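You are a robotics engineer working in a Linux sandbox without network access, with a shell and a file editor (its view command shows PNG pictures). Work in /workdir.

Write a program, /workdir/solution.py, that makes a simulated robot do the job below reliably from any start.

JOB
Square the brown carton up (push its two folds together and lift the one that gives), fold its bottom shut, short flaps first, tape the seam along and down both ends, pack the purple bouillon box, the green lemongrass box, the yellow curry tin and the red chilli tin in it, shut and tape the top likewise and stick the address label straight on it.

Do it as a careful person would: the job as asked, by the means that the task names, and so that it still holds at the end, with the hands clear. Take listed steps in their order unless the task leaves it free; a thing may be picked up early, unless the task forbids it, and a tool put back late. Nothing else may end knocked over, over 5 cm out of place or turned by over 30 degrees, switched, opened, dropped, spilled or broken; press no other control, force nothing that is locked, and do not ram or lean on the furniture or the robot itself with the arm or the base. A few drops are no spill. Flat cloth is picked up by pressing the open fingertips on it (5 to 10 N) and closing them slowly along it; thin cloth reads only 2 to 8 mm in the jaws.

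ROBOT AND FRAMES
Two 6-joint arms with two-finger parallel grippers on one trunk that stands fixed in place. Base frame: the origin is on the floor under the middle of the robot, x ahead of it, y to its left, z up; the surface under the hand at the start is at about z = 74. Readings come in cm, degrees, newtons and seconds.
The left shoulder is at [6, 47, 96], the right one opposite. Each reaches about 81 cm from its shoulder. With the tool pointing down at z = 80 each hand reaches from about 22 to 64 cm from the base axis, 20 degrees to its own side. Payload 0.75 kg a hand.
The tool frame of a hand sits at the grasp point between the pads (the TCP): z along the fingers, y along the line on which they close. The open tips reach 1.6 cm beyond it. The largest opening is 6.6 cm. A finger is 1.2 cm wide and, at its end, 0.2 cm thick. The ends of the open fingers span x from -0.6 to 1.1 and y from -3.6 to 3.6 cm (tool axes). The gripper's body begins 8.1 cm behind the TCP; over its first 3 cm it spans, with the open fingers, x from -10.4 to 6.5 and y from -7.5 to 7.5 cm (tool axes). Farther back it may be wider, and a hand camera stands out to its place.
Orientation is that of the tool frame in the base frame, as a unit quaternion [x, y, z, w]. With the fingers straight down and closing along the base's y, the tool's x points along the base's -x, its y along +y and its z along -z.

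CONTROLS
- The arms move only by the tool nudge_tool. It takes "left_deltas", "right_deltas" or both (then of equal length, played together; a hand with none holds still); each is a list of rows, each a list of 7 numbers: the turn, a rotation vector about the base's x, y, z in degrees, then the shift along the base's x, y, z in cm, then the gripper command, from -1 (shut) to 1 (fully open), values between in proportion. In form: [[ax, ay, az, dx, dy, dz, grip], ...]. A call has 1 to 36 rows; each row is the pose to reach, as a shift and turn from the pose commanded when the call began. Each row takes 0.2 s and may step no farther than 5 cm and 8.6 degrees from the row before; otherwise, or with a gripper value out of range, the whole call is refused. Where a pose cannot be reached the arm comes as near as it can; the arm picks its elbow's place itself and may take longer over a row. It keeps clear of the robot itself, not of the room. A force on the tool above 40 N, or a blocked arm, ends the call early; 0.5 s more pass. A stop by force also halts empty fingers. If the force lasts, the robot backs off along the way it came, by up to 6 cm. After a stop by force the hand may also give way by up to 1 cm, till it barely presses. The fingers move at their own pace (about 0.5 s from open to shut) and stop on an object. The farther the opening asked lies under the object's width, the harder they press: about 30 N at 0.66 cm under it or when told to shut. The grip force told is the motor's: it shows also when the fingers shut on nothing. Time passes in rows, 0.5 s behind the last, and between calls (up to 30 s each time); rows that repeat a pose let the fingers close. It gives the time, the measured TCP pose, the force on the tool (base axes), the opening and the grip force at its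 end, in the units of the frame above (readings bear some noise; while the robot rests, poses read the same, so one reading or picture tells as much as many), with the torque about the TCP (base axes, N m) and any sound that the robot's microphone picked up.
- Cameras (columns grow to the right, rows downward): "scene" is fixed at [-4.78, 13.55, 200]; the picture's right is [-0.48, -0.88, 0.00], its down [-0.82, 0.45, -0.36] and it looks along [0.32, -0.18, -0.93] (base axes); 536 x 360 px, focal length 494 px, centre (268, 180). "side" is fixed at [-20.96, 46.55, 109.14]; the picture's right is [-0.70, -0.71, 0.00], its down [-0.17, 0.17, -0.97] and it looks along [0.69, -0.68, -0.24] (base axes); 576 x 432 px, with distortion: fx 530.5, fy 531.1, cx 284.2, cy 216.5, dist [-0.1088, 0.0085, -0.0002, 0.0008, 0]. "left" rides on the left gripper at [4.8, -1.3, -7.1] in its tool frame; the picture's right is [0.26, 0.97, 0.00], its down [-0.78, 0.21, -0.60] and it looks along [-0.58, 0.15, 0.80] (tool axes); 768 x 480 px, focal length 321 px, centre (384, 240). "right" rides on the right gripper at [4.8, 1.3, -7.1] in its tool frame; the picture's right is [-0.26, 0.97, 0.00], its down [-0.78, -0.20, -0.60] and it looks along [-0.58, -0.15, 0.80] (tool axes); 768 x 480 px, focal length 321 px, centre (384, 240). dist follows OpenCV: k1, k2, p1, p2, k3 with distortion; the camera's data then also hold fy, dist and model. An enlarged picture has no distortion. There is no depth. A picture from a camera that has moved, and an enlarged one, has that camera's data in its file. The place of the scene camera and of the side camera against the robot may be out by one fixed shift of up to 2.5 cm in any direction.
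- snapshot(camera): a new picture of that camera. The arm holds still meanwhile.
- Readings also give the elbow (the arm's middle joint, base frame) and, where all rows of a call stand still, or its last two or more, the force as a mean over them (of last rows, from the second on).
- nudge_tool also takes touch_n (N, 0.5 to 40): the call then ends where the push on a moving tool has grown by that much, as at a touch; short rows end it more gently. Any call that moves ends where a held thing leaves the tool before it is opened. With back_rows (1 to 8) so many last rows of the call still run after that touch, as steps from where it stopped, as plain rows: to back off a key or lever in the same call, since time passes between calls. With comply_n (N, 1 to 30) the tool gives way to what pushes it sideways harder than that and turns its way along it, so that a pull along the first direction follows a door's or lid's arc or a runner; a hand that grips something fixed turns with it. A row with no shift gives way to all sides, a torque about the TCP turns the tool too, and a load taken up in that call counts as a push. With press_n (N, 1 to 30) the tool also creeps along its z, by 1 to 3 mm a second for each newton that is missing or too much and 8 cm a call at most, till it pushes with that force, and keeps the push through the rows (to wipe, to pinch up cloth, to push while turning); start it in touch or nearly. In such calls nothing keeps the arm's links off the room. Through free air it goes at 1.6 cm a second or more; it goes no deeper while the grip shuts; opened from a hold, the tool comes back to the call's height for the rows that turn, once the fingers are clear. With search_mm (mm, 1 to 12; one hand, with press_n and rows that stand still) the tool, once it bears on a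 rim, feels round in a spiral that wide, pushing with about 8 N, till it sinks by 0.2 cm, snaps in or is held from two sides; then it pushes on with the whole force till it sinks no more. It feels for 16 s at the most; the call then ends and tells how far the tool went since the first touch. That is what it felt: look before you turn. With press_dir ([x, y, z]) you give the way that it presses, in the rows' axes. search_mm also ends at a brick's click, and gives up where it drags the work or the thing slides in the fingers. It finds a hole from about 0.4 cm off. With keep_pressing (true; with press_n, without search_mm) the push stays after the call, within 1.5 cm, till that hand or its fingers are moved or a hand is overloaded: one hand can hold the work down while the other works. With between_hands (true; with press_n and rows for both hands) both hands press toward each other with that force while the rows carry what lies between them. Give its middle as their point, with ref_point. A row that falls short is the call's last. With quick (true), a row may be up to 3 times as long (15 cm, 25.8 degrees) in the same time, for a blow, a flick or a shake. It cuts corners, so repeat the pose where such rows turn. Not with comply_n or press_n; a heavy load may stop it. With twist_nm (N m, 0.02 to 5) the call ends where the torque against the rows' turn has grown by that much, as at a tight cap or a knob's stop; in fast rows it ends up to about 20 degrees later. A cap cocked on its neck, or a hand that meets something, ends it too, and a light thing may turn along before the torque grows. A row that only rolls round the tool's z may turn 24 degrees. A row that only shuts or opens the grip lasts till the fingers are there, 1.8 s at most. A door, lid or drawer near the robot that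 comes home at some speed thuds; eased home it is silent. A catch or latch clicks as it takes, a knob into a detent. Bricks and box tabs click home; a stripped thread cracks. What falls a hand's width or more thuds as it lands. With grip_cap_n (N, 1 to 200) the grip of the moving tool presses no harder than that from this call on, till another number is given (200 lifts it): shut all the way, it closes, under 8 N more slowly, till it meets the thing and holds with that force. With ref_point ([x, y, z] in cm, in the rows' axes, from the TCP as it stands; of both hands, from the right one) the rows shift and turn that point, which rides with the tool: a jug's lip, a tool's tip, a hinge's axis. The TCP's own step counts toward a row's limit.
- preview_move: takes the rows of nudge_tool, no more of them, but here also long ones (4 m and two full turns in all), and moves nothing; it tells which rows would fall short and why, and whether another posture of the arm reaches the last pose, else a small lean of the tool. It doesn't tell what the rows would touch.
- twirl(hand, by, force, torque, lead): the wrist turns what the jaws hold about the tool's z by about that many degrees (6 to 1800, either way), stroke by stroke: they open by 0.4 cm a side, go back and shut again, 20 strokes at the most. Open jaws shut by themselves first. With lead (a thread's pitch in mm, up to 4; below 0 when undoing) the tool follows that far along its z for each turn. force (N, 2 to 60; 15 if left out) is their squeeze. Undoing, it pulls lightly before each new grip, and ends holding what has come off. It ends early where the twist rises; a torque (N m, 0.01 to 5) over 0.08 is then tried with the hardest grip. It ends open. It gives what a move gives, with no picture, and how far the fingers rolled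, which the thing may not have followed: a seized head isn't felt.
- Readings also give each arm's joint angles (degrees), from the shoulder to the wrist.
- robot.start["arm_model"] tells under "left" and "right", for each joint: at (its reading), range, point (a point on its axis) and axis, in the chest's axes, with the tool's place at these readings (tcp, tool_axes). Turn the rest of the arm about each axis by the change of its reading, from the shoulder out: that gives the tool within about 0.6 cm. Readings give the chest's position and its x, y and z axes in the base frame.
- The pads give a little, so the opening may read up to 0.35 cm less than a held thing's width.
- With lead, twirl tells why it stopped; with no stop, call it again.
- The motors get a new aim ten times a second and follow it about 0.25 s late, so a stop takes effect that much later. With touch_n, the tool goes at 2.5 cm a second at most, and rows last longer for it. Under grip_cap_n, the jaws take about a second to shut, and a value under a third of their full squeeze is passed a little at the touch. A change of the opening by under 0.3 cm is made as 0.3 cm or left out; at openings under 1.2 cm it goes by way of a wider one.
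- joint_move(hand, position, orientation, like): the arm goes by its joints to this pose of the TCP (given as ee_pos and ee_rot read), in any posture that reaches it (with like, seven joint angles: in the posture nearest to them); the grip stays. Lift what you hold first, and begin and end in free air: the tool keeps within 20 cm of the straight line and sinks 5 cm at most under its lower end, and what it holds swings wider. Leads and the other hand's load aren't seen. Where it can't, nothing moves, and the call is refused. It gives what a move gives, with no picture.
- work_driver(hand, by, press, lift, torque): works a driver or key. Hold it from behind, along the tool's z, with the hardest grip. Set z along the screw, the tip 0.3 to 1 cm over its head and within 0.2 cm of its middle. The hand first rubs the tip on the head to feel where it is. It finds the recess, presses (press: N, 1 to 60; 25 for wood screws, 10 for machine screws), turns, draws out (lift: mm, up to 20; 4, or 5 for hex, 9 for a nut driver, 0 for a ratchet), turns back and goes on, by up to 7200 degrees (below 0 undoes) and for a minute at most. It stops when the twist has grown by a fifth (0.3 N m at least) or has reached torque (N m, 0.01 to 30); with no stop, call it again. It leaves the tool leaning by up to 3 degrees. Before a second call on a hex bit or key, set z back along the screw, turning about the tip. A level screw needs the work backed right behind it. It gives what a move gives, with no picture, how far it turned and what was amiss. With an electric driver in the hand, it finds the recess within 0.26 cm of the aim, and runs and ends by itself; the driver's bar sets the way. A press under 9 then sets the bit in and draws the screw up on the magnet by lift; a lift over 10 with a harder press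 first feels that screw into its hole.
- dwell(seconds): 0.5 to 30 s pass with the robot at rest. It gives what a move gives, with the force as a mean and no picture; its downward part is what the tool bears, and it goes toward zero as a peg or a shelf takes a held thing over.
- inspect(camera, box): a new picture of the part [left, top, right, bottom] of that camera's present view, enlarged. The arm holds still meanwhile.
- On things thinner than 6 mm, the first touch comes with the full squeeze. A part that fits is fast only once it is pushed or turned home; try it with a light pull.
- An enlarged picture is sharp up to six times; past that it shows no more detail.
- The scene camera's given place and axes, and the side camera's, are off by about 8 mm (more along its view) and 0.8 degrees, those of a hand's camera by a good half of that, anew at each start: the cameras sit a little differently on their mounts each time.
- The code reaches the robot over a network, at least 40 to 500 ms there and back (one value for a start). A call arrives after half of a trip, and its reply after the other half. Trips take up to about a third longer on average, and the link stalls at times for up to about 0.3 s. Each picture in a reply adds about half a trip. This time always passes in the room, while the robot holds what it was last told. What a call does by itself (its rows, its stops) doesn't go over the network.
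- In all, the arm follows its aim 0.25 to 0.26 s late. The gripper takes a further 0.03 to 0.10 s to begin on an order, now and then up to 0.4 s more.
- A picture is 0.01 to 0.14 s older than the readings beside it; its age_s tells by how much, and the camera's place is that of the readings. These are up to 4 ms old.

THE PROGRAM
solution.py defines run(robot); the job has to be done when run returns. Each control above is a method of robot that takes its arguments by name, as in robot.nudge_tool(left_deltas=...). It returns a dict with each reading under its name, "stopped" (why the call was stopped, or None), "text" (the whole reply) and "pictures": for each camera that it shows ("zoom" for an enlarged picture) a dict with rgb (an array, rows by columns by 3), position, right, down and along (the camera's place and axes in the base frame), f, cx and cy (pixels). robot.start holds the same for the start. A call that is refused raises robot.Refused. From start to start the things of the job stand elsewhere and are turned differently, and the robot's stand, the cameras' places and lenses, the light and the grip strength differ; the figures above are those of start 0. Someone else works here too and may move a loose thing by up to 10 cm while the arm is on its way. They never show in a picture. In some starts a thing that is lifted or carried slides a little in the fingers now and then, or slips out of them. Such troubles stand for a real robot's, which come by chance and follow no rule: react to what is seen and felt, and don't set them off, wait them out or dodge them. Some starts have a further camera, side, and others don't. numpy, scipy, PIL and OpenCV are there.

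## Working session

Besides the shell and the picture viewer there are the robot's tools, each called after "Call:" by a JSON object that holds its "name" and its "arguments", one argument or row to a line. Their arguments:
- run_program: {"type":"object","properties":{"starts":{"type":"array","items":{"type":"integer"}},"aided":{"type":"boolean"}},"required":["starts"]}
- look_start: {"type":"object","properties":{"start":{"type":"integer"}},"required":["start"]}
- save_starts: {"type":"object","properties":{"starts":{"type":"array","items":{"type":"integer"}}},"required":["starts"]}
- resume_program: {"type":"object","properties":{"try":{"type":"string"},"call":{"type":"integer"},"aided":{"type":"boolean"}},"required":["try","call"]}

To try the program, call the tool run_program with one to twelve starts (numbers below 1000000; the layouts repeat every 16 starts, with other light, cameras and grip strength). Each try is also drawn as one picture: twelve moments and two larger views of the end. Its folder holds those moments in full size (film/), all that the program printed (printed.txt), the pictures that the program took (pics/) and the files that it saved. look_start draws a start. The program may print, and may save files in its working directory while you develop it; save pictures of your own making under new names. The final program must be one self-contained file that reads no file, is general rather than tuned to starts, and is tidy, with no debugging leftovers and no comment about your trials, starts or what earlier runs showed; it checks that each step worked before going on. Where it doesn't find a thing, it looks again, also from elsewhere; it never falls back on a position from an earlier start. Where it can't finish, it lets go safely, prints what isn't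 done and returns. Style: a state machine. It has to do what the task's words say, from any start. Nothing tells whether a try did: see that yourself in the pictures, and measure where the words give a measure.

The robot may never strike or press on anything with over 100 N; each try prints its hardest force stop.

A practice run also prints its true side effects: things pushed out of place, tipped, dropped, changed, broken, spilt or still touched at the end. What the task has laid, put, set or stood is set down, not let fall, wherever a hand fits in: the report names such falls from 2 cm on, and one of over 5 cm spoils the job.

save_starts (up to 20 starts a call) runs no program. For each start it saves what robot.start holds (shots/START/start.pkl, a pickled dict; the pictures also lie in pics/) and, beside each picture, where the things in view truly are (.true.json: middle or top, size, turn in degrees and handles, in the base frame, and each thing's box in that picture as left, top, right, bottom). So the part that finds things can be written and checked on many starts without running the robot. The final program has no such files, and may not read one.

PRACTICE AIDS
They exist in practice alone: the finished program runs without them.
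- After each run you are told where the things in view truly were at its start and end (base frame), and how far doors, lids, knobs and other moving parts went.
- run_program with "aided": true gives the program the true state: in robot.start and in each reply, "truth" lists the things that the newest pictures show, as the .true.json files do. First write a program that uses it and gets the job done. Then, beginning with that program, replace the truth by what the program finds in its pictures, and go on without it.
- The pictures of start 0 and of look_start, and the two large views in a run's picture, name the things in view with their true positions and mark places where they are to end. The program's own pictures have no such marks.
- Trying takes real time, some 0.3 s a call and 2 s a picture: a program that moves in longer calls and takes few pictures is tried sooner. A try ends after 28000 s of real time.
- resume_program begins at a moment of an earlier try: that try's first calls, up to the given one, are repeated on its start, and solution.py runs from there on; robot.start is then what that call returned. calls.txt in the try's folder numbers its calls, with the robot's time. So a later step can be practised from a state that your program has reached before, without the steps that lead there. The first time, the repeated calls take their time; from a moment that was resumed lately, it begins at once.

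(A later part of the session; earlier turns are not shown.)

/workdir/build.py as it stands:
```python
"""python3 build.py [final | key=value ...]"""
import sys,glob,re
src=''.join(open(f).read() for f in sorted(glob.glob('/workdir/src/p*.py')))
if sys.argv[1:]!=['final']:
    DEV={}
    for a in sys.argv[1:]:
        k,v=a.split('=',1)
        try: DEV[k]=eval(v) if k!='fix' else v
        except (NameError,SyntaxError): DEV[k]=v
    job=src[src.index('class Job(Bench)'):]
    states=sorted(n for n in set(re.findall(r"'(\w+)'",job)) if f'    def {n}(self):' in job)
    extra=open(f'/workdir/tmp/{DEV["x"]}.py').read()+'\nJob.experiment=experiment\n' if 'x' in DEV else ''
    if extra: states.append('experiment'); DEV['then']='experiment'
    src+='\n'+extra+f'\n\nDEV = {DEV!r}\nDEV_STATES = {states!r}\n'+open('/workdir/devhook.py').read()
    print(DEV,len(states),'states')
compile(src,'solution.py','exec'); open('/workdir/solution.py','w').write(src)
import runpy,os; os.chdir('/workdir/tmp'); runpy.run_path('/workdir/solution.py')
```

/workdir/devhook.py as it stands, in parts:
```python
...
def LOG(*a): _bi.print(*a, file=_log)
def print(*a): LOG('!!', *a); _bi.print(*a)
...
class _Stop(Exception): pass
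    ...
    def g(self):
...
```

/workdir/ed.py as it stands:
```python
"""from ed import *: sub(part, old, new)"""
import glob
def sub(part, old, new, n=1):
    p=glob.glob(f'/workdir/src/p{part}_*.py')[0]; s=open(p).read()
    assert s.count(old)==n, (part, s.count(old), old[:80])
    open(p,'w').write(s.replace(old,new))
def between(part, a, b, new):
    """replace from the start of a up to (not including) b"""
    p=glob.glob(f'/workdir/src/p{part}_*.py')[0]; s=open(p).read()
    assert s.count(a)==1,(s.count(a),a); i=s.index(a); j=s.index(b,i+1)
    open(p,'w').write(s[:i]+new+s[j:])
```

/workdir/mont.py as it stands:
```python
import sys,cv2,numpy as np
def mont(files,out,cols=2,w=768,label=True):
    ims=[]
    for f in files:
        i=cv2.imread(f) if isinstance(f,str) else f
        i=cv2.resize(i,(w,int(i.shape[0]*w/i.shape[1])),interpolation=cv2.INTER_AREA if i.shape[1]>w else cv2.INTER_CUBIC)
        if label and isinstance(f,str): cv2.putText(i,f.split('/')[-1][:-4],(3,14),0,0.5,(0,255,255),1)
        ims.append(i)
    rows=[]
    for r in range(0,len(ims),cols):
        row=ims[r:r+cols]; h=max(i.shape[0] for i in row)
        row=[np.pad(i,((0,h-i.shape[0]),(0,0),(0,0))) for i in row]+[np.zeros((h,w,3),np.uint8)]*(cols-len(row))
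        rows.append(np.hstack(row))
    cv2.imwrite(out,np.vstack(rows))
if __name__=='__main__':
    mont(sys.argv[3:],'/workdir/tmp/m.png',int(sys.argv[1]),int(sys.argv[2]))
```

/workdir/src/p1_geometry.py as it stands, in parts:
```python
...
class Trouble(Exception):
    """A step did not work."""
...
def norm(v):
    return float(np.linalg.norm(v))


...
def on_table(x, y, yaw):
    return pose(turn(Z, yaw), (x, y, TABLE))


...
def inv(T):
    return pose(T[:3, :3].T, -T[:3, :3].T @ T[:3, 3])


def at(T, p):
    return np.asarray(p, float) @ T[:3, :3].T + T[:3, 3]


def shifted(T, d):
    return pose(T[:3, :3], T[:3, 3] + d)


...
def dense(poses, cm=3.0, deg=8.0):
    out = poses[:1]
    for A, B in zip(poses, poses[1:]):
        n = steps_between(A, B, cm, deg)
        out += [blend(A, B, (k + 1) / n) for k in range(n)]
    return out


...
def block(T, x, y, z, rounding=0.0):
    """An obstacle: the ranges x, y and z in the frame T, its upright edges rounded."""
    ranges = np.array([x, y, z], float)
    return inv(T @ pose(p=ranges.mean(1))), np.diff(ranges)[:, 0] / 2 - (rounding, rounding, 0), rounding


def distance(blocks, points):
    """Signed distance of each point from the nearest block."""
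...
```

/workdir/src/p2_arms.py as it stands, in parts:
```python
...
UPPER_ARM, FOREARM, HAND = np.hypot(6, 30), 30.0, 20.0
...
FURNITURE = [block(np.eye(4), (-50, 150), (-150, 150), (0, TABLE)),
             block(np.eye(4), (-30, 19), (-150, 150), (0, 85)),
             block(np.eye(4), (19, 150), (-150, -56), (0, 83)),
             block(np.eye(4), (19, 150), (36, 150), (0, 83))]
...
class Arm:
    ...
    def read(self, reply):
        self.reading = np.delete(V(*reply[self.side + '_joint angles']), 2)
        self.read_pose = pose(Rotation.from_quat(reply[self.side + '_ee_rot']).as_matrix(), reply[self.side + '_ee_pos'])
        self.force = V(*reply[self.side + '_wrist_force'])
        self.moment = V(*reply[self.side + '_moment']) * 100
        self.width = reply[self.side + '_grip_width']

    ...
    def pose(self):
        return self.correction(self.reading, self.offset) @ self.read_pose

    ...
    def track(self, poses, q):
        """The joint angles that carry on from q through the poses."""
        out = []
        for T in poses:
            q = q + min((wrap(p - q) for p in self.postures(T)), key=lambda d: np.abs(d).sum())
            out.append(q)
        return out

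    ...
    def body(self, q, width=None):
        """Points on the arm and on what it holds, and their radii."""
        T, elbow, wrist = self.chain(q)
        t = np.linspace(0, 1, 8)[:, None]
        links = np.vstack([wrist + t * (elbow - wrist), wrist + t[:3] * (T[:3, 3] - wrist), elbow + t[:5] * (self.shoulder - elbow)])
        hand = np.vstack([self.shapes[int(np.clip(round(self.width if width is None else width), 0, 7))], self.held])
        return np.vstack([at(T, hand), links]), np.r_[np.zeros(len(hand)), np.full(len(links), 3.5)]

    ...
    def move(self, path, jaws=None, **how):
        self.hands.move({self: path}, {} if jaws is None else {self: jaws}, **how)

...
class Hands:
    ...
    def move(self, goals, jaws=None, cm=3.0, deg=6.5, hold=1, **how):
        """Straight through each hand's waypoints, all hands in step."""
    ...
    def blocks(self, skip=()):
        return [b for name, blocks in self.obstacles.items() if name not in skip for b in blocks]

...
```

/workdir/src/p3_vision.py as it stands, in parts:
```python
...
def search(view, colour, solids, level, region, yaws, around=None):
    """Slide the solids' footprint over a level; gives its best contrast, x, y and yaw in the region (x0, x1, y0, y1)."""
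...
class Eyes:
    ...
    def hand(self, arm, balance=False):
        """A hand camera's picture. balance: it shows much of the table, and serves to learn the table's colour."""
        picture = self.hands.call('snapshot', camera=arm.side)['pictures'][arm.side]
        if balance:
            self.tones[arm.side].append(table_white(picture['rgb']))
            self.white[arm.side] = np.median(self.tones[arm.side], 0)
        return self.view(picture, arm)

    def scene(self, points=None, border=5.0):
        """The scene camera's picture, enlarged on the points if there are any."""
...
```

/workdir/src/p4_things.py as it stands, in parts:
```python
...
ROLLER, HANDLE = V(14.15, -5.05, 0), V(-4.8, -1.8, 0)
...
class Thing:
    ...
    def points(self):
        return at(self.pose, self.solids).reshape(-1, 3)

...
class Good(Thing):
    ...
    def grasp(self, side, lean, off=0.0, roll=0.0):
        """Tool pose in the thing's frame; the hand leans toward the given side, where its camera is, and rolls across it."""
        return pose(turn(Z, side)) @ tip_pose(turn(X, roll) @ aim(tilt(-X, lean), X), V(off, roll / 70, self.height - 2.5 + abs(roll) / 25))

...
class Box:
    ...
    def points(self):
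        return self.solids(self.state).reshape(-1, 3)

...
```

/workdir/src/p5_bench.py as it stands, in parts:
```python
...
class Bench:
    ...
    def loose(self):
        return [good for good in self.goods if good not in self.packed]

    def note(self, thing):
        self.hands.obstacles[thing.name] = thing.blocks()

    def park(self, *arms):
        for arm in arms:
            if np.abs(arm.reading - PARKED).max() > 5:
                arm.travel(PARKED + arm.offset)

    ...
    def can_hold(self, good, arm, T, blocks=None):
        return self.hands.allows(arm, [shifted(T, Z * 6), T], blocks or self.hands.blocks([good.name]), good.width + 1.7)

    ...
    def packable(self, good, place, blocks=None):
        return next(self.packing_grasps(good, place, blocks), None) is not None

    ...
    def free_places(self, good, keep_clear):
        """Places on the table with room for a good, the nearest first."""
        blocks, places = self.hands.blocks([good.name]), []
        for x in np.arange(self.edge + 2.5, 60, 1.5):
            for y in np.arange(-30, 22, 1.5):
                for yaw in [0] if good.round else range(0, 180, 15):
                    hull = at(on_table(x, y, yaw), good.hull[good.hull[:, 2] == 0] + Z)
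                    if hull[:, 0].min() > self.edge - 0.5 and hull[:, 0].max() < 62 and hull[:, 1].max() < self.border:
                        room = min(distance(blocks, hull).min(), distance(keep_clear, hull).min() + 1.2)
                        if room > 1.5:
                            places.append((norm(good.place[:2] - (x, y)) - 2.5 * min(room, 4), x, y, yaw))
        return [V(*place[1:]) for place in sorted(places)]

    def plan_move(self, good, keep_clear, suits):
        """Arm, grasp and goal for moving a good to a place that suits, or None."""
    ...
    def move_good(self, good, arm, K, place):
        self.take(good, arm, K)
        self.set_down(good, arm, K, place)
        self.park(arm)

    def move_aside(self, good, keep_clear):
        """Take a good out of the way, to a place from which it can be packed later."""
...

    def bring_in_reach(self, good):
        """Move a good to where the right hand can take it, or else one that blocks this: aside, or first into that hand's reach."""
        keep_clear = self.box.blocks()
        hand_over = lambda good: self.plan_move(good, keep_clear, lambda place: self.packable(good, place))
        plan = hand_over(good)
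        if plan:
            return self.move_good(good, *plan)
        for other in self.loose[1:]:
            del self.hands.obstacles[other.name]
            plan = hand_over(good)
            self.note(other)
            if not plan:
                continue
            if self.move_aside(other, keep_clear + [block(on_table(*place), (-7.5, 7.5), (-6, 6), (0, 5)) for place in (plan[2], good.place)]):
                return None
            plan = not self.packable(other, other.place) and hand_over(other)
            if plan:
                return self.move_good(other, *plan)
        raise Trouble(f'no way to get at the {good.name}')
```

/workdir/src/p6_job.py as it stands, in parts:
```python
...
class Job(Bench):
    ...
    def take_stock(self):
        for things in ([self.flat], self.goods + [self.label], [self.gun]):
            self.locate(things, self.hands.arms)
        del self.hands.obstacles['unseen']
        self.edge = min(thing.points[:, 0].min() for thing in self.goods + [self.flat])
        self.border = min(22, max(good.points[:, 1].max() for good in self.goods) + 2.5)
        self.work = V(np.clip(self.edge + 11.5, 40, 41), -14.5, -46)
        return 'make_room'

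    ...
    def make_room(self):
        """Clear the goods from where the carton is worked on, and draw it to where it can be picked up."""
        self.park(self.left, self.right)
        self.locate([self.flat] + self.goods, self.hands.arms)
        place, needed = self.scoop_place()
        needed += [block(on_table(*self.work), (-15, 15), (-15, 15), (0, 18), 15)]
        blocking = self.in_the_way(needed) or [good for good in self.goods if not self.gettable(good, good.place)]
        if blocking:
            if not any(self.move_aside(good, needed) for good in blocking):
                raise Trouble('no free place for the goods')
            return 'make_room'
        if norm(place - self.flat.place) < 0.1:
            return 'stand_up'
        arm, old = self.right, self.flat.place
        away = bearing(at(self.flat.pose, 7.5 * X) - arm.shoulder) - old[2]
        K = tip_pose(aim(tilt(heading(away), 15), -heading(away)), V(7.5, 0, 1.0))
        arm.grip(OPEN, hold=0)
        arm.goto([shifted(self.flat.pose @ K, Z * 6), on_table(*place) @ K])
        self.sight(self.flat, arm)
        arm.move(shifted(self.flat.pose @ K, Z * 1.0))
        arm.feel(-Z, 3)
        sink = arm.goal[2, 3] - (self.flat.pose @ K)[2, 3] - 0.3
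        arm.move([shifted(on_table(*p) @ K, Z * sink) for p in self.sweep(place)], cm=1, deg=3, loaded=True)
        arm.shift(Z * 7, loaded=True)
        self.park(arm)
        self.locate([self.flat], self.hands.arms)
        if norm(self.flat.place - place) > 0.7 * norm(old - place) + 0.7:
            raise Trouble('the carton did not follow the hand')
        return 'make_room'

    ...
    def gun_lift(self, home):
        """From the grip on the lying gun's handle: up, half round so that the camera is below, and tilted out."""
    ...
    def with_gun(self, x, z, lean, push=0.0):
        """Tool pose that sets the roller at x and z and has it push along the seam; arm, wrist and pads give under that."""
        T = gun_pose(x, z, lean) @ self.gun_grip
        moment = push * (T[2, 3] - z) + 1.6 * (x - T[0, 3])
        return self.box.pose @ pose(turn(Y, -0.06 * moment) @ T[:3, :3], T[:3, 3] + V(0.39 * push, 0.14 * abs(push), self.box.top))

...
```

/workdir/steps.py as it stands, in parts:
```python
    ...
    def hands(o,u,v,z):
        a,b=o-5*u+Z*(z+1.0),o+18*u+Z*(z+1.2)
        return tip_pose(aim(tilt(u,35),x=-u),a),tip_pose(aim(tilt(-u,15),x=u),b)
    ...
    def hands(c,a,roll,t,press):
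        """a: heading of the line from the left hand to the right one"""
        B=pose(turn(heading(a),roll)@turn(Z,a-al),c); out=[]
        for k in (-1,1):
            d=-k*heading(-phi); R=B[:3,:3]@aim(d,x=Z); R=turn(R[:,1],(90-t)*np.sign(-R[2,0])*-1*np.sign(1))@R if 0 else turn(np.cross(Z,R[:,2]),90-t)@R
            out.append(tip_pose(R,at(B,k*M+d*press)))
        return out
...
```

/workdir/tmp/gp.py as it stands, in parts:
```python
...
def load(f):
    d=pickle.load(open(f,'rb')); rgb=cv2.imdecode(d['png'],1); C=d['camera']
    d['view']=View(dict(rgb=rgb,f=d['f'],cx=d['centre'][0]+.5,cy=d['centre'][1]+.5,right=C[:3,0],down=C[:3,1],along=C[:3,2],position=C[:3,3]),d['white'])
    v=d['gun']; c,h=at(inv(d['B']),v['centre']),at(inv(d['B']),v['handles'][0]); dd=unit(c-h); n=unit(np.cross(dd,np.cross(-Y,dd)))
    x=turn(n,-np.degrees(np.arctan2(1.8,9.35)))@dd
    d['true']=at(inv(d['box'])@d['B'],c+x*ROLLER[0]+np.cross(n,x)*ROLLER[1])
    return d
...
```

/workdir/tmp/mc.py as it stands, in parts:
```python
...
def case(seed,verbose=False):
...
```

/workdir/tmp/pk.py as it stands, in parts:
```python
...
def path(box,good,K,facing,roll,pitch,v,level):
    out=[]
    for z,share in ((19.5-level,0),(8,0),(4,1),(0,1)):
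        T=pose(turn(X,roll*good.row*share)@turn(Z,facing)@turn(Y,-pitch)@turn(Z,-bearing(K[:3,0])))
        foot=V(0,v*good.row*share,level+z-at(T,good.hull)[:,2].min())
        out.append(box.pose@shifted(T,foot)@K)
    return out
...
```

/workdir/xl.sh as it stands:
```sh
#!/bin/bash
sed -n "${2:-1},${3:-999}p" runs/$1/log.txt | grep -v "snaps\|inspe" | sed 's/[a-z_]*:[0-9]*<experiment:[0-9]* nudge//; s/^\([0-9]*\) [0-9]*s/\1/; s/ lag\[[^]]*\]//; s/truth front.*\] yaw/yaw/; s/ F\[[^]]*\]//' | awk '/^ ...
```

```bash
cd /workdir && cat > tmp/x79.py <<'EOF'
def experiment(self):
    arm = self.right
    def probe(tag):
        v = self.eyes.hand(arm); cv2.imwrite(f'g{tag}.jpg', v.rgb[..., ::-1]); t = dict(_tap.truth)
        self.eyes.scene(); t.update(_tap.truth); g = t.get('red tape gun')
        out = f'PROBE {tag} w{arm.width} G{_tap.last.get("right_grip_force")} model {at(inv(self.gun_grip), 0 * X)} {at(inv(self.gun_grip), HANDLE)}'
        if g: out += f' true centre {at(inv(arm.pose), g["centre"])} handles {[at(inv(arm.pose), h) for h in g.get("handles", [])]} tilt {g.get("tilt")}'
        LOG(out)
    self.park(self.left); self.put_back = None; home = self.gun_home
    probe('a')
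    x = at(inv(self.box.pose), at(arm.pose @ inv(self.gun_grip), ROLLER))[0]
    over = [self.with_gun(max(x, -11), 4, 25 * (x < 0)), self.with_gun(max(x, 0), 4, 0), self.with_gun(14, 4, 0)]
    for k, T in enumerate(over + self.gun_lift(home)[-2:2:-1]):
        arm.move(T, deg=8, loaded=True, carrying=True); probe(str(k))
    raise _Stop
EOF
grep -c REFUSED runs/116_start79/log.txt; sed -n '635,638p' runs/116_start79/calls.txt; python3 build.py troubles=0 shots=0 src=116_start79 call=637 state=return_gun x=x79
```

```text
2
635 1069.2 s nudge_tool
636 1072.2 s nudge_tool
637 1074.3 s nudge_tool
638 1075.9 s joint_move
{'troubles': 0, 'shots': 0, 'src': '116_start79', 'call': 637, 'state': 'return_gun', 'x': 'x79', 'then': 'experiment'} 20 states
```

Call:
{"name": "resume_program", "arguments": {
  "try": "116_start79",
  "call": 637,
  "aided": true
}}

```text
start 79: the program ran to its end; ended at 1098 s after 20 calls; force stops 0; side effects: st leg tipped; st leg tipped; st leg tipped; st leg was pushed out of place; st dish was pushed out of place; st nut was pushed out of place; picture: runs/127_start79/film.png
truly, at the start (base frame, cm): brown carton middle [45.5, -8.9, 74.2], turned -102.0 degrees; purple bouillon box middle [31.0, 7.4, 75.6], turned 2.0 degrees; brown carton inside top [41.2, -8.0, 81.8], turned -102.0 degrees; green lemongrass box middle [35.3, 17.6, 75.7], turned 170.0 degrees; yellow curry tin middle [47.6, 11.3, 75.9], turned 104.0 degrees; red chilli tin middle [47.9, 21.3, 75.8], turned 159.0 degrees; address label middle [58.3, 16.7, 81.5], turned -80.0 degrees; brown carton front bottom flap middle [36.8, -7.2, 74.2], turned to 0.0 degrees (shut 90.0, open 0.0); brown carton left bottom flap middle [37.9, -3.8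, 74.8], turned to 0.0 degrees (shut 90.0, open 0.0); brown carton back bottom flap middle [33.8, -21.8, 75.1], turned to 0.0 degrees (shut 90.0, open 0.0); brown carton left wall middle [46.2, -5.5, 74.8], turned to 2.0 degrees (shut 90.0, open 0.0); brown carton back wall middle [42.5, -23.6, 75.1], turned to 178.0 degrees (shut 90.0, open 0.0); brown carton right bottom flap middle [33.5, -25.4, 74.4], turned to -0.0 degrees (shut 90.0, open 0.0); blue toothpick holder middle [26.2, 33.5, 76.9], turned -90.0 degrees; black pepper shaker middle [33.4, 36.5, 76.8], turned -90.0 degrees; brown carton left top flap middle [54.5, -7.2, 74.8], turned to 0.0 degrees (shut 90.0, open 0.0)
truly, at the end (base frame, cm): brown carton middle [45.5, -8.1, 79.2], turned -40.0 degrees; purple bouillon box middle [43.0, -10.9, 76.3], turned 151.0 degrees; brown carton inside top [40.6, -14.0, 74.8], turned -40.0 degrees; green lemongrass box middle [38.8, -17.0, 76.4], turned -40.0 degrees; yellow curry tin middle [43.5, -10.3, 79.8], turned -175.0 degrees; red chilli tin middle [38.6, -16.9, 79.9], turned -118.0 degrees; address label middle [58.3, 16.7, 81.5], turned -80.0 degrees; green dip pot middle [26.2, 57.2, 75.8], turned -90.0 degrees; broth cup lid middle [33.4, 53.0, 75.4], turned -90.0 degrees; yellow dip pot middle [26.2, 48.5, 75.8], turned -90.0 degrees; white salt shaker middle [33.4, 44.0, 76.8], turned -90.0 degrees; small sherry glass middle [26.2, 40.5, 76.8], turned -90.0 degrees; brown carton right top flap middle [46.4, -19.1, 83.6], turned to 95.0 degrees (shut 90.0, open 0.0); guest tray middle [50.1, 49.7, 75.2], turned -90.0 degrees; brown carton back top flap middle [38.6, -17.4, 84.3], turned to 90.3 degrees (shut 90.0, open 0.0); black pepper shaker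 middle [33.4, 36.5, 76.8], turned -90.0 degrees
truly, parts that move: brown carton front bottom flap turns from 90 (shut) to 0 (open) degrees: 0 at the start, -1.5 to 90.4 on the way, 90 at the end; brown carton left bottom flap turns from 90 (shut) to 0 (open) degrees: 0 at the start, 0 to 155.1 on the way, 89.7 at the end; brown carton back bottom flap turns from 90 (shut) to 0 (open) degrees: 0 at the start, -26.8 to 90.4 on the way, 90 at the end; brown carton left wall turns from 90 (shut) to 0 (open) degrees: 2 at the start, 2 to 135 on the way, 87.5 at the end; brown carton back wall turns from 90 (shut) to 0 (open) degrees: 178 at the start, 45 to 178 on the way, 92.5 at the end; brown carton right bottom flap turns from 90 (shut) to 0 (open) degrees: -0 at the start, -0.4 to 155.8 on the way, 89.8 at the end; brown carton left top flap turns from 90 (shut) to 0 (open) degrees: 0 at the start, -0.1 to 154.3 on the way, 91.4 at the end; brown carton front top flap turns from 90 (shut) to 0 (open) degrees: 0 at the start, -53.2 to 90.4 on the way, 90.4 at the end
experiment stopped in row 5 (right hand): the held thing left the tool; the commanded pose is now the measured one
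```

```bash
cd /workdir && grep "PROBE\|nudge" runs/127_start79/log.txt | tr -s ' ' | cut -c1-200; python3 mont.py 3 500 runs/127_start79/ga.jpg runs/127_start79/g0.jpg runs/127_start79/g2.jpg runs/127_start79/g3.jpg runs/127_start79/g4.jpg $(ls runs/127_start79/g5.jpg 2>/dev/null)
```

```text
PROBE a w2.31 G25.2 model [ 4.9 -2.3 4.1] [ 1.7 -0.6 0.5] true centre [ 4.8 -0.8 3.9] handles [array([-1.2, -0.1, -3.4])] tilt 91
642 1081s experiment:2062 nudge R5 tip[29.8 -2.7 106.5] lag[0 0.2 0.7] a1 F[1 6 -5] w2.31 M[8 11 -3]
PROBE 0 w2.31 G25.1 model [ 4.9 -2.3 4.1] [ 1.7 -0.6 0.5] true centre [ 4.8 -0.6 4.1] handles [array([-1.2, 0. , -3.2])] tilt 91
645 1084s experiment:2062 nudge R8 tip[44.4 -15.4 107.1] lag[0 0.1 0.8] a1 F[-7 -5 -7] w2.25 M[15 -5 -1]
PROBE 1 w2.25 G25.1 model [ 4.9 -2.3 4.1] [ 1.7 -0.6 0.5] true centre [ 4.8 -0.8 4.5] handles [array([-1.2, 0.4, -2.9])] tilt 91
648 1087s experiment:2062 nudge R6 tip[55 -24.7 107 ] lag[0 0.3 1 ] a1 F[-10 -3 -8] w2.20 M[16 -12 -7]
PROBE 2 w2.2 G24.7 model [ 4.9 -2.3 4.1] [ 1.7 -0.6 0.5] true centre [ 4.7 -0.9 4.6] handles [array([-1.3, 0.5, -2.6])] tilt 91
651 1091s experiment:2062 nudge R9 tip[44 -42.8 115.1] lag[-0.2 -0 0.3] a1 F[-11 -1 -13] w2.19 M[45 -1 -1]
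PROBE 3 w2.19 G24.8 model [ 4.9 -2.3 4.1] [ 1.7 -0.6 0.5] true centre [ 4.5 -1.4 4.6] handles [array([-1.3, 0.3, -2.7])] tilt 51
654 1095s experiment:2062 nudge R9 tip[44.2 -45.1 115.1] lag[-0.2 0 0.3] a0 F[-5 0 -8] w2.19 M[28 -11 6]
PROBE 4 w2.19 G24.8 model [ 4.9 -2.3 4.1] [ 1.7 -0.6 0.5] true centre [ 4.8 -1.3 4.5] handles [array([-1.1, 0.3, -2.7])] tilt 50
657 1098s experiment:2062 nudge R9 tip[44.3 -46.3 115 ] lag[-0.3 -1 0.4] a24 F[2 0 2] w0.00 M[-13 0 0] | heard: thud STOP stopped in row 5 (right hand): the held thing left the tool; the commanded pos
```

View /workdir/tmp/m.png

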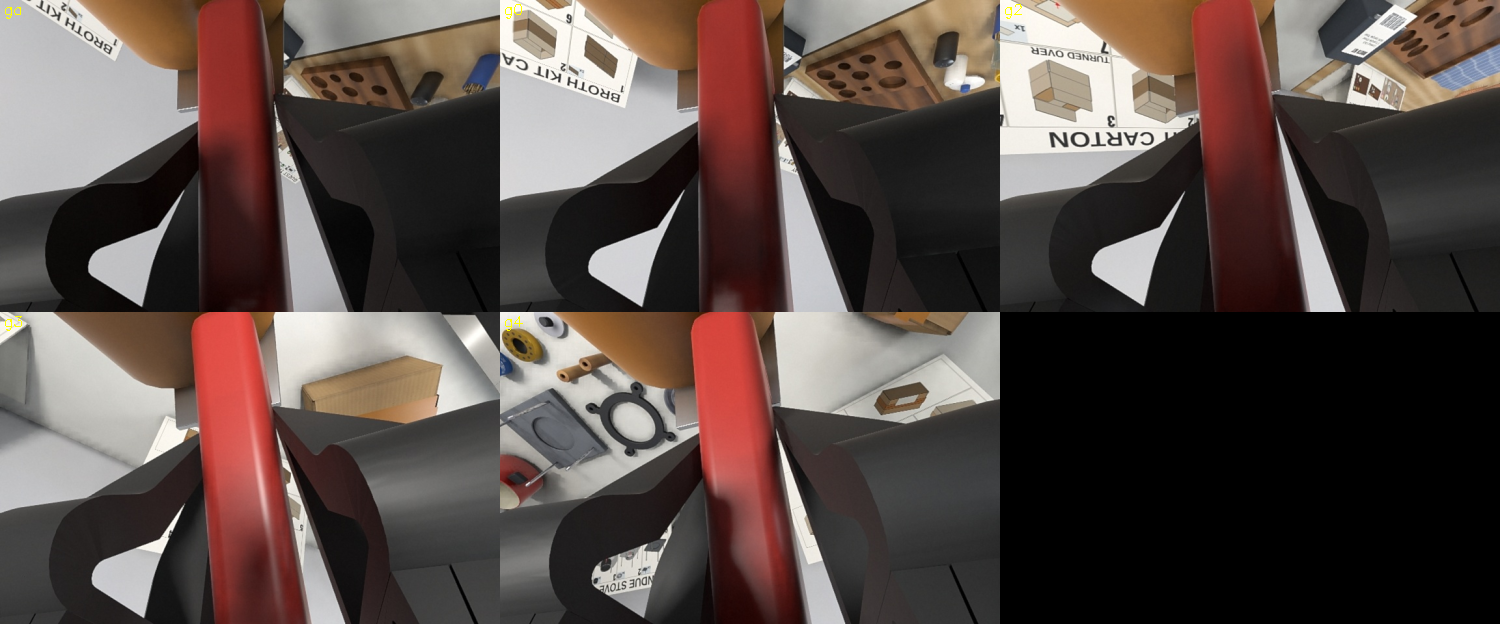

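```bash
cd /workdir && python3 - <<'EOF'
s=open('tmp/x79.py').read()
s=s[:s.index("    for k, T in enumerate(over")]+'''    L = self.gun_lift(home)
    arm.move(over + [L[-2]], deg=8, loaded=True, carrying=True); probe('0')
    P = L[-2][:3, 3]
    for k, T in enumerate(dense(L[-2:2:-1], 99, 16)):
        arm.move(pose(T[:3, :3], P - Z * 8), deg=4, loaded=True, carrying=True); probe(str(k + 1))
    raise _Stop
'''
open('tmp/x79.py','w').write(s)
EOF
python3 build.py troubles=0 shots=0 src=116_start79 call=637 state=return_gun x=x79
```

```text
{'troubles': 0, 'shots': 0, 'src': '116_start79', 'call': 637, 'state': 'return_gun', 'x': 'x79', 'then': 'experiment'} 20 states
```

Call:
{"name": "resume_program", "arguments": {
  "try": "116_start79",
  "call": 637,
  "aided": true
}}

```text
start 79: the program ran to its end; ended at 1134 s after 58 calls; force stops 0; side effects: kit gun is still touched; picture: runs/128_start79/film.png
truly, at the start (base frame, cm): brown carton middle [45.5, -8.9, 74.2], turned -102.0 degrees; purple bouillon box middle [31.0, 7.4, 75.6], turned 2.0 degrees; brown carton inside top [41.2, -8.0, 81.8], turned -102.0 degrees; green lemongrass box middle [35.3, 17.6, 75.7], turned 170.0 degrees; yellow curry tin middle [47.6, 11.3, 75.9], turned 104.0 degrees; red chilli tin middle [47.9, 21.3, 75.8], turned 159.0 degrees; address label middle [58.3, 16.7, 81.5], turned -80.0 degrees; brown carton front bottom flap middle [36.8, -7.2, 74.2], turned to 0.0 degrees (shut 90.0, open 0.0); brown carton left bottom flap middle [37.9, -3.8, 74.8], turned to 0.0 degrees (shut 90.0, open 0.0); brown carton back bottom flap middle [33.8, -21.8, 75.1], turned to 0.0 degrees (shut 90.0, open 0.0); brown carton left wall middle [46.2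, -5.5, 74.8], turned to 2.0 degrees (shut 90.0, open 0.0); brown carton back wall middle [42.5, -23.6, 75.1], turned to 178.0 degrees (shut 90.0, open 0.0); brown carton right bottom flap middle [33.5, -25.4, 74.4], turned to -0.0 degrees (shut 90.0, open 0.0); blue toothpick holder middle [26.2, 33.5, 76.9], turned -90.0 degrees; black pepper shaker middle [33.4, 36.5, 76.8], turned -90.0 degrees; brown carton left top flap middle [54.5, -7.2, 74.8], turned to 0.0 degrees (shut 90.0, open 0.0)
truly, at the end (base frame, cm): brown carton middle [45.5, -8.1, 79.2], turned -40.0 degrees; address label middle [58.3, 16.7, 81.5], turned -80.0 degrees; red tape gun middle [47.8, -40.2, 104.6], turned 7.0 degrees; brown carton right top flap middle [46.4, -19.1, 83.6], turned to 95.0 degrees (shut 90.0, open 0.0); brown carton back top flap middle [38.6, -17.4, 84.3], turned to 90.3 degrees (shut 90.0, open 0.0); broth cup lid middle [33.4, 53.0, 75.4], turned -90.0 degrees; brown carton right wall middle [49.4, -21.4, 79.2], turned to 87.5 degrees (shut 90.0, open 0.0); yellow dip pot middle [26.2, 48.5, 75.8], turned -90.0 degrees; brown carton back wall middle [36.1, -20.3, 79.2], turned to 92.5 degrees (shut 90.0, open 0.0); wooden leg middle [36.1, -63.2, 78.0], turned -90.0 degrees; white salt shaker middle [33.4, 44.0, 76.8], turned -90.0 degrees; brown carton front top flap middle [43.0, -11.1, 84.3], turned to 90.4 degrees (shut 90.0, open 0.0); steel drip dish middle [49.6, -63.5, 75.0], turned -90.0 degrees; wooden leg middle [36.1, -68.8, 78.0], turned -90.0 degrees; thumb nut middle [29.1, -61.3, 74.6], turned -90.0 degrees; small sherry glass middle [26.2, 40.5, 76.8], turned -90.0 degrees
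truly, parts that move: brown carton front bottom flap turns from 90 (shut) to 0 (open) degrees: 0 at the start, 0 to 90 on the way, 90 at the end; brown carton left bottom flap turns from 90 (shut) to 0 (open) degrees: 0 at the start, 0 to 89.7 on the way, 89.7 at the end; brown carton back bottom flap turns from 90 (shut) to 0 (open) degrees: 0 at the start, 0 to 0 on the way, 0 at the end; brown carton left wall turns from 90 (shut) to 0 (open) degrees: 2 at the start, 2 to 87.5 on the way, 87.5 at the end; brown carton back wall turns from 90 (shut) to 0 (open) degrees: 178 at the start, 92.5 to 178 on the way, 92.5 at the end; brown carton right bottom flap turns from 90 (shut) to 0 (open) degrees: -0 at the start, -0 to -0 on the way, -0 at the end; brown carton left top flap turns from 90 (shut) to 0 (open) degrees: 0 at the start, 0 to 91.4 on the way, 91.4 at the end; brown carton front top flap turns from 90 (shut) to 0 (open) degrees: 90.4 at the start, 90.4 to 90.4 on the way, 90.4 at the end
```

```bash
cd /workdir && grep "PROBE\|nudge" runs/128_start79/log.txt | tr -s ' ' | sed 's/model.*true//; s/experiment:[0-9]* nudge//' | cut -c1-150
```

```text
PROBE a w2.31 G25.2  centre [ 4.8 -0.8 3.9] handles [array([-1.2, -0.1, -3.4])] tilt 91
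642 1085s  R25 tip[43.8 -42.7 115 ] lag[-0.1 -0.1 0.4] a1 F[-10 -1 -12] w2.25 M[47 -1 3]
PROBE 0 w2.25 G25.1  centre [ 4.6 -1.1 4.5] handles [array([-1.4, 0. , -2.8])] tilt 50
645 1087s  R4 tip[43.7 -42.8 107.3] lag[0.1 0 0.1] a1 F[10 1 1] w2.25 M[16 24 1]
PROBE 1 w2.25 G25.1  centre [ 4.6 -1.1 4.6] handles [array([-1.4, 0.1, -2.8])] tilt 50
648 1090s  R5 tip[43.7 -42.8 107.3] lag[0.1 0 0.1] a0 F[11 1 1] w2.25 M[15 8 -3]
PROBE 2 w2.25 G24.7  centre [ 4.7 -1.1 4.5] handles [array([-1.3, 0.1, -2.8])] tilt 50
651 1093s  R5 tip[43.7 -42.9 107.3] lag[0.1 0.1 0.1] a0 F[4 1 -3] w2.25 M[23 -1 -1]
PROBE 3 w2.25 G24.8  centre [ 4.8 -1.1 4.5] handles [array([-1.3, 0.1, -2.8])] tilt 50
654 1096s  R5 tip[43.6 -42.9 107.3] lag[0.1 0.1 0.1] a0 F[3 -1 -6] w2.25 M[41 -23 4]
PROBE 4 w2.25 G24.8  centre [ 4.9 -1. 4.5] handles [array([-1.1, 0.1, -2.8])] tilt 50
657 1099s  R5 tip[43.6 -42.9 107.4] lag[0.1 0.1 0 ] a0 F[7 1 -1] w2.25 M[12 -3 1]
PROBE 5 w2.25 G24.6  centre [ 5. -1. 4.6] handles [array([-1. , 0.1, -2.7])] tilt 50
660 1102s  R5 tip[43.7 -42.9 107.3] lag[0.1 0.1 0.1] a0 F[10 1 -0] w2.25 M[5 -4 4]
PROBE 6 w2.25 G25.1  centre [ 5.1 -1.1 4.5] handles [array([-0.9, 0.1, -2.8])] tilt 50
663 1105s  R5 tip[43.5 -42.9 107.3] lag[0.3 0.1 0.1] a0 F[-1 -0 -6] w2.25 M[12 -39 4]
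PROBE 7 w2.25 G24.5  centre [ 5.2 -1.1 4.4] handles [array([-0.8, 0. , -2.8])] tilt 50
666 1108s  R5 tip[43.5 -42.9 107.4] lag[0.2 0.1 0 ] a0 F[2 0 -6] w2.25 M[7 -38 0]
PROBE 8 w2.25 G25.1  centre [ 5.2 -1.2 4.5] handles [array([-0.8, -0.1, -2.8])] tilt 50
669 1110s  R5 tip[43.6 -43 107.4] lag[0.2 0.2 0 ] a1 F[9 0 -1] w2.25 M[-18 -21 -4]
PROBE 9 w2.25 G25.3  centre [ 5.3 -1.3 4.5] handles [array([-0.8, -0.1, -2.8])] tilt 50
672 1113s  R5 tip[43.5 -43 107.4] lag[0.3 0.2 -0 ] a0 F[4 1 -2] w2.25 M[-17 -24 4]
PROBE 10 w2.25 G24.7  centre [ 5.2 -1.5 4.5] handles [array([-0.8, -0.3, -2.8])] tilt 50
675 1116s  R5 tip[43.5 -43 107.4] lag[0.3 0.2 -0 ] a0 F[3 1 -4] w2.24 M[-25 -23 3]
PROBE 11 w2.24 G24.6  centre [ 5.3 -1.6 4.5] handles [array([-0.7, -0.4, -2.8])] tilt 50
678 1119s  R5 tip[43.5 -43 107.4] lag[0.3 0.2 -0 ] a0 F[1 -1 -4] w2.24 M[-24 -25 1]
PROBE 12 w2.24 G25.3  centre [ 5.2 -1.6 4.5] handles [array([-0.8, -0.5, -2.8])] tilt 50
681 1122s  R5 tip[43.4 -43 107.5] lag[0.3 0.2 -0.1] a0 F[1 1 -4] w2.24 M[-25 -18 2]
PROBE 13 w2.24 G24.9  centre [ 5.2 -1.8 4.5] handles [array([-0.9, -0.5, -2.8])] tilt 50
684 1125s  R5 tip[43.5 -43 107.5] lag[0.3 0.2 -0.1] a0 F[4 0 -2] w2.24 M[-36 15 6]
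PROBE 14 w2.24 G25.0  centre [ 5.1 -1.9 4.4] handles [array([-0.9, -0.6, -2.8])] tilt 50
687 1128s  R5 tip[43.5 -43 107.5] lag[0.3 0.2 -0.1] a0 F[5 1 -2] w2.24 M[-44 4 1]
PROBE 15 w2.24 G25.0  centre [ 4.9 -1.9 4.5] handles [array([-1.1, -0.7, -2.8])] tilt 50
690 1130s  R5 tip[43.4 -43 107.5] lag[0.4 0.2 -0.1] a0 F[1 0 -5] w2.24 M[-26 -2 -2]
PROBE 16 w2.24 G24.6  centre [ 4.9 -1.9 4.5] handles [array([-1. , -0.7, -2.8])] tilt 50
693 1133s  R5 tip[43.5 -43 107.5] lag[0.3 0.2 -0.1] a8 F[2 0 -3] w2.24 M[-23 -6 1] | right hand out of reach, approached as far as the arm can: row 3 
PROBE 17 w2.24 G24.8  centre [ 4.8 -1.9 4.5] handles [array([-1.1, -0.7, -2.8])] tilt 50
```

```bash
cd /workdir
python3 - <<'EOF'
from ed import *
between(5,"    def bring_in_reach(self, good):","        raise Trouble(f'no way to get at the {good.name}')",'''    def bring_in_reach(self, good):
        """Move a good to where the right hand can take it, or else one that blocks this: aside, or first into that hand's reach."""
        keep_clear = self.box.blocks()
        hand_over = lambda good: self.plan_move(good, keep_clear, lambda place: self.packable(good, place))
        for blockers in (group for n in range(4) for group in combinations(self.loose[1:], n)):
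            for other in blockers:
                del self.hands.obstacles[other.name]
            plan = hand_over(good)
            for other in blockers:
                self.note(other)
            if not plan:
                continue
            if not blockers:
                return self.move_good(good, *plan)
            wanted = [block(on_table(*place), (-7.5, 7.5), (-6, 6), (0, 5)) for place in (plan[2], good.place)]
            if any(self.move_aside(other, keep_clear + wanted) for other in blockers):
                return None
            for other in blockers:
                plan = not self.packable(other, other.place) and hand_over(other)
                if plan:
                    return self.move_good(other, *plan)
''')
sub(5,'''        """Places on the table with room for a good, the nearest first."""''','''        """Places on the table with room for a good, the nearest first; those just beyond where the things lay come last."""''')
sub(5,'''np.arange(self.edge + 2.5, 60, 1.5)''','''np.arange(self.edge - 0.5, 60, 1.5)''')
sub(5,'''                    if hull[:, 0].min() > self.edge - 0.5 and hull[:, 0].max() < 62 and hull[:, 1].max() < self.border:
''','''                    (near, _, _), (far, side, _) = hull.min(0), hull.max(0)
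                    if near > min(self.edge - 0.5, 23) and far < 62 and side < 22:
''')
sub(5,'''                            places.append((norm(good.place[:2] - (x, y)) - 2.5 * min(room, 4), x, y, yaw))''',
'''                            beyond = near < self.edge - 0.5 or side > self.border
                            places.append((norm(good.place[:2] - (x, y)) - 2.5 * min(room, 4) + 99 * beyond, x, y, yaw))''')
sub(6,'''self.border = min(22, max(good.points[:, 1].max() for good in self.goods) + 2.5)''','''self.border = max(good.points[:, 1].max() for good in self.goods) + 2.5''')
EOF
sed -n 1,22p src/p1_geometry.py; python3 - <<'EOF'
import json,glob
for n in range(16):
    t=json.load(open(glob.glob(f'/workdir/shots/{n}/pics/*scene.true.json')[0])) if glob.glob(f'/workdir/shots/{n}/pics/*scene.true.json') else json.load(open(glob.glob(f'/workdir/shots/{n}/**/*scene*.true.json',recursive=True)[0]))
    t=t if isinstance(t,list) else t.get('things',list(t.values()))
    c=[(x['centre'][1],x['centre'][0],x['name'][:14]) for x in t if 'centre' in x and x['centre'][1]>15 and not any(k in x['name'] for k in('purple','green lem','yellow cur','red chi','label','carton'))]
    print(n,sorted(c)[:2])
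EOF
```

```text
"""Erects a carton, tapes its bottom, packs it, tapes its top and labels it.

Lengths are in cm and angles in degrees; a pose is a 4 x 4 matrix in the base frame.
The job is a state machine (class Job). It first calibrates both arms and the scene
camera against the flat carton and then works from models fitted to the pictures.
"""
import cv2
import numpy as np
from scipy.spatial.transform import Rotation

X, Y, Z = np.eye(3)
TABLE = 74.0
TIP = 1.6
OPEN = 6.6


class Trouble(Exception):
    """A step did not work."""


# ------------------------------------------------------------------ geometry

0 []
1 [(28.5, 26.2, 'blue toothpick')]
2 []
3 [(38.5, 26.2, 'blue toothpick'), (41.5, 33.4, 'black pepper s')]
4 [(38.5, 31.2, 'blue toothpick'), (41.5, 38.4, 'black pepper s')]
5 []
6 []
7 [(28.5, 26.2, 'blue toothpick'), (31.5, 33.4, 'black pepper s')]
8 []
9 []
10 []
11 [(33.5, 31.2, 'blue toothpick'), (36.5, 38.4, 'black pepper s')]
12 []
13 [(23.5, 31.2, 'blue toothpick'), (26.5, 38.4, 'black pepper s')]
14 []
15 [(33.5, 26.2, 'blue toothpick')]
```

```bash
cd /workdir && python3 - <<'EOF'
from ed import *
sub(5,'''        """Places on the table with room for a good, the nearest first; those just beyond where the things lay come last."""''','''        """Places on the table with room for a good, the nearest first."""''')
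sub(5,'''np.arange(self.edge - 0.5, 60, 1.5)''','''np.arange(self.edge + 2.5, 60, 1.5)''')
sub(5,'''                    (near, _, _), (far, side, _) = hull.min(0), hull.max(0)
                    if near > min(self.edge - 0.5, 23) and far < 62 and side < 22:
''','''                    if hull[:, 0].min() > self.edge - 0.5 and hull[:, 0].max() < 62 and hull[:, 1].max() < self.border:
''')
sub(5,'''                            beyond = near < self.edge - 0.5 or side > self.border
                            places.append((norm(good.place[:2] - (x, y)) - 2.5 * min(room, 4) + 99 * beyond, x, y, yaw))''','''                            places.append((norm(good.place[:2] - (x, y)) - 2.5 * min(room, 4), x, y, yaw))''')
sub(6,'''self.border = max(good.points[:, 1].max() for good in self.goods) + 2.5''','''self.border = min(22, max(good.points[:, 1].max() for good in self.goods) + 2.5)''')
sub(1,'''import cv2
''','''from itertools import combinations

import cv2
''')
EOF
cat > tmp/mc2.py <<'EOF'
import sys; sys.path.insert(0,'/workdir/tmp')
from mc import *
from multiprocessing import Pool
for ok,line in Pool(2).imap(case,[int(a) for a in sys.argv[1:]]): print(line[:420],flush=True)
EOF
export PYTHONPATH=.:$PYTHONPATH; OMP_NUM_THREADS=1 timeout 550 python3 tmp/mc2.py 61 109 117 5 | tr -s ' '
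```

```text
61 L13 cpu 98 bouiL[36 -1]>[47 4] currL[44 -7]>[30 3] drag | currL[30 3]>[30 -2] lemoL[33 12]>[32 10] bouiL[47 5]>[39 8] +pur +gre currL[30 -2]>[30 0] +yel chilL[53 11]>[41 12] +red
109 L13 cpu 107 bouiL[33 0]>[44 8] currL[46 -6]>[30 3] drag | currL[31 3]>[30 -2] lemoL[33 11]>[32 10] lemoR[32 11]>[ 30 -30] bouiL[44 7]>[35 9] +pur +gre currL[30 -1]>[30 3] +yel chilL[53 10]>[39 9] +red
117 L5 cpu 12 chilR[ 57 -13]>[36 4] drag | bouiL[39 13]>[27 2] TROUBLE no way to get at the purple bouillon box [[28, 1, 345], [26, 12, 120], [44, 6, -107], [36, 5, 239]]
5 L5 cpu 29 chilR[ 56 -12]>[33 3] drag | lemoR[26 12]>[ 27 -30] bouiL[39 12]>[29 10] +pur +gre currL[42 4]>[39 9] +yel +red
```

```bash
cd /workdir && cat > tmp/mc3.py <<'EOF'
import sys; sys.path.insert(0,'/workdir/tmp')
from mc import *
case(117); J=case.job; g=J.loose[0]; print(g.place,J.box.state[:3],J.edge)
for arm,kinds in ((J.right,[(8, 0.7), (0, 2), (14, 0)]),(J.left,[(0, 0), (15, 0), (0, 2), (28, 1), (-15, 0), (0, 0, 14), (0, 0, -14)])):
  for kind in kinds:
    for side in (0,180):
        T=g.pose@g.grasp(side,*kind); path=[shifted(T,Z*6),T]; m,q=arm.plan(path); q=arm.track(path,q)[-1]; P,R=arm.body(q,g.width+1.7)
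        print(arm.side,kind,side,'reach %.1f'%max(norm(T[:3, 3] - HAND * T[:3, 2] - arm.shoulder) for T in path),'m %.0f'%m,{n[:5]:round((distance(b,P)-R).min(),1) for n,b in list(J.hands.obstacles.items())+[('furn',FURNITURE[1:])] if n!=g.name and (distance(b,P)-R).min()<0.6})
EOF
export PYTHONPATH=.:$PYTHONPATH; OMP_NUM_THREADS=1 python3 tmp/mc3.py | sed 's/np.float64//g'
```

```text
[ 27.66   1.23 345.38] [ 40.48 -14.89 -43.45] 21.84474411167424
right (8, 0.7) 0 reach 54.0 m 19 {'carto': (0.2)}
right (8, 0.7) 180 reach 52.7 m 21 {'carto': (-0.1), 'green': (0.5), 'furn': (0.3)}
right (0, 2) 0 reach 53.6 m 20 {'carto': (0.4), 'furn': (0.3)}
right (0, 2) 180 reach 53.0 m 21 {'carto': (-0.4), 'green': (0.5), 'furn': (0.5)}
right (14, 0) 0 reach 54.3 m 18 {'carto': (-0.0)}
right (14, 0) 180 reach 52.6 m 21 {'carto': (0.4), 'green': (0.2), 'furn': (-0.0)}
left (0, 0) 0 reach 51.0 m 25 {'green': (0.3), 'furn': (0.3)}
left (0, 0) 180 reach 51.0 m 25 {'carto': (-1.4), 'green': (0.3)}
left (15, 0) 0 reach 54.7 m 17 {'carto': (0.3)}
left (15, 0) 180 reach 47.6 m 29 {'green': (0.2), 'furn': (-0.8)}
left (0, 2) 0 reach 52.3 m 22 {'furn': (0.3)}
left (0, 2) 180 reach 49.8 m 27 {'carto': (-0.4), 'green': (0.5), 'furn': (-0.2)}
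left (28, 1) 0 reach 58.5 m 4 {'carto': (-3.0), 'red c': (0.2)}
left (28, 1) 180 reach 44.5 m 31 {'furn': (-3.5)}
left (-15, 0) 0 reach 47.6 m 29 {'green': (0.2), 'furn': (-3.0)}
left (-15, 0) 180 reach 54.7 m 17 {'carto': (-1.7)}
left (0, 0, 14) 0 reach 54.9 m 17 {'furn': (-0.0)}
left (0, 0, 14) 180 reach 47.3 m 30 {'carto': (-0.1), 'green': (-0.4)}
left (0, 0, -14) 0 reach 47.3 m 30 {'green': (-0.4), 'furn': (-0.0)}
left (0, 0, -14) 180 reach 54.9 m 17 {'carto': (-3.2)}
```

```bash
cd /workdir && python3 - <<'EOF'
from ed import *
sub(5,'''self.hands.blocks([good.name]), good.width + 1.7)''','''self.hands.blocks([good.name]), good.width + 1.7, self.leeway)''')
sub(5,'''        self.put_back = None

    @property''','''        self.put_back, self.leeway = None, 0.35

    @property''')
sub(5,'''        raise Trouble(f'no way to get at the {good.name}')''','''        self.no_plan(f'no way to get at the {good.name}')

    def no_plan(self, why):
        """Give up for now; the next attempt makes do with less room round the hand."""
        self.leeway = max(0.0, self.leeway - 0.2)
        raise Trouble(why)''')
sub(6,'''raise Trouble('no free place for the goods')''','''self.no_plan('no free place for the goods')''')
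EOF
cat runs/09[3-9]*/printed.txt runs/10[0-5]*/printed.txt runs/116*/printed.txt | sed 's/in row [0-9]*//' | cut -c1-70 | sort | uniq -c | sort -rn | head -32; grep -l "not where it was\|does not look" runs/{093,100,105,116}*/printed.txt | xargs grep -H "not where\|does not look" | cut -c6-100 | uniq -c
```

```text
     26 check_tape: the tape does not cover the seam and both ends
     22 The carton is packed, taped and labelled.
     12 tape: the tape does not stick to the wall
     10 pack: no way to get at the purple bouillon box
      8 fetch_gun: out of the right arm's reach
      7 hang_gun: cannot see how the gun hangs
      6 tape: out of the left arm's reach
      6 stand_up: no place to hold the carton down
      6 short_flaps: a short flap does not stay down
      6 pack: a finger has landed on the red chilli tin
      6 calibrate: the left camera's pictures of the carton do not agree
      5 stick_label: did not find the address label
      5 short_flaps: the carton does not look as it should
      5 long_flaps: out of the right arm's reach
      4 while letting go: lost the yellow curry tin
      4 tape: the blade did not cut the tape
      4 Not done: tape its top, stick the label on.
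      3 short_flaps: a short flap has sprung back
      3 pack: the yellow curry tin is not where it was
      3 pack: did not find the yellow curry tin
      3 fetch_gun: did not find the tape gun
      3 Not done: tape its bottom, pack the goods, fold its top, tape its top,
      3 Not done: pack the goods, fold its top, tape its top, stick the label 
      2 while letting go: the gun has slipped from the hand
      2 stand_up: the back flap is not between the fingers
      2 short_flaps: stopped  (left hand): the held thing left the tool; the c
      2 return_gun: stopped  (right hand): the held thing left the tool; the c
      2 pack: the purple bouillon box is not where it was
      2 pack: the arm found no way
      2 pack: stopped  (right hand): the held thing left the tool; the command
      2 pack: stopped  (left hand): the held thing left the tool; the commande
      2 fetch_gun: stopped  (right hand): the held thing left the tool; the co
      1 093_start35/printed.txt:pack: the purple bouillon box is not where it was
      1 093_start38/printed.txt:open_top: the carton does not look as it should
      1 100_start46/printed.txt:pack: the purple bouillon box is not where it was
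      1 100_start46/printed.txt:pack: the yellow curry tin is not where it was
      1 100_start46/printed.txt:pack the yellow curry tin is not where it was
      5 100_start47/printed.txt:short_flaps: the carton does not look as it should
      1 105_start59/printed.txt:pack: the yellow curry tin is not where it was
      1 105_start60/printed.txt:pack: the yellow curry tin is not where it was
      1 116_start69/printed.txt:make_room: the red chilli tin is not where it was
      1 116_start78/printed.txt:make_room: the yellow curry tin is not where it was
```

```bash
cd /workdir && python3 - <<'EOF'
import re,glob
for f in sorted(glob.glob('runs/116_*/log.txt')):
    st=None; out=[]
    for l in open(f):
        if l.startswith('=='): st=l.split()[1]
        m=re.search(r'fit \S+ red share (\S+) n \d+ x\[([^\]]*)\]',l)
        if m and st in('fetch_gun','return_gun'):
            v=[round(float(x),1) for x in m[2].split()]
            if out and out[-1][0]==st[0]: out.pop()
            out.append((st[0],v))
    print(f[9:16],' '.join(f'{a}{v}' for a,v in out[:4]).replace(' ',''))
EOF
```

```text
start64 f[50.3,-53.6,-9.2]r[50.7,-54.4,-17.4]f[51.1,-54.6,-17.3]r[51.1,-54.5,-19.0]
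start65 f[46.8,-54.6,-6.0]r[46.8,-54.5,-2.5]f[46.9,-54.6,-2.5]r[47.2,-54.9,-2.7]
start66 f[46.0,-49.0,-6.8]r[45.9,-49.4,-12.7]f[45.9,-49.7,-12.7]r[45.8,-49.6,-13.0]
start67 f[38.1,-42.2,-1.4]r[39.4,-42.5,-3.9]f[40.0,-42.7,-4.2]r[40.4,-42.9,-4.1]
start68 f[46.2,-44.1,17.3]
start69 f[43.2,-45.5,9.2]r[44.9,-45.4,11.9]f[45.3,-45.4,11.5]r[45.0,-45.8,10.8]
start70 f[44.6,-41.1,-1.5]r[44.5,-41.0,-2.1]f[44.7,-41.3,-1.2]r[44.5,-40.9,-1.1]
start71 f[41.9,-51.0,-3.7]r[42.0,-50.5,-1.9]
start76 f[55.0,-53.2,-3.0]r[55.9,-52.7,0.0]f[55.9,-52.8,0.6]r[56.4,-52.9,0.6]
start77 f[54.6,-58.8,6.8]r[54.4,-58.9,5.7]
start78 f[54.6,-48.9,6.9]
start79 f[40.2,-49.3,-2.1]r[40.2,-48.6,4.4]f[40.1,-48.6,4.4]
```

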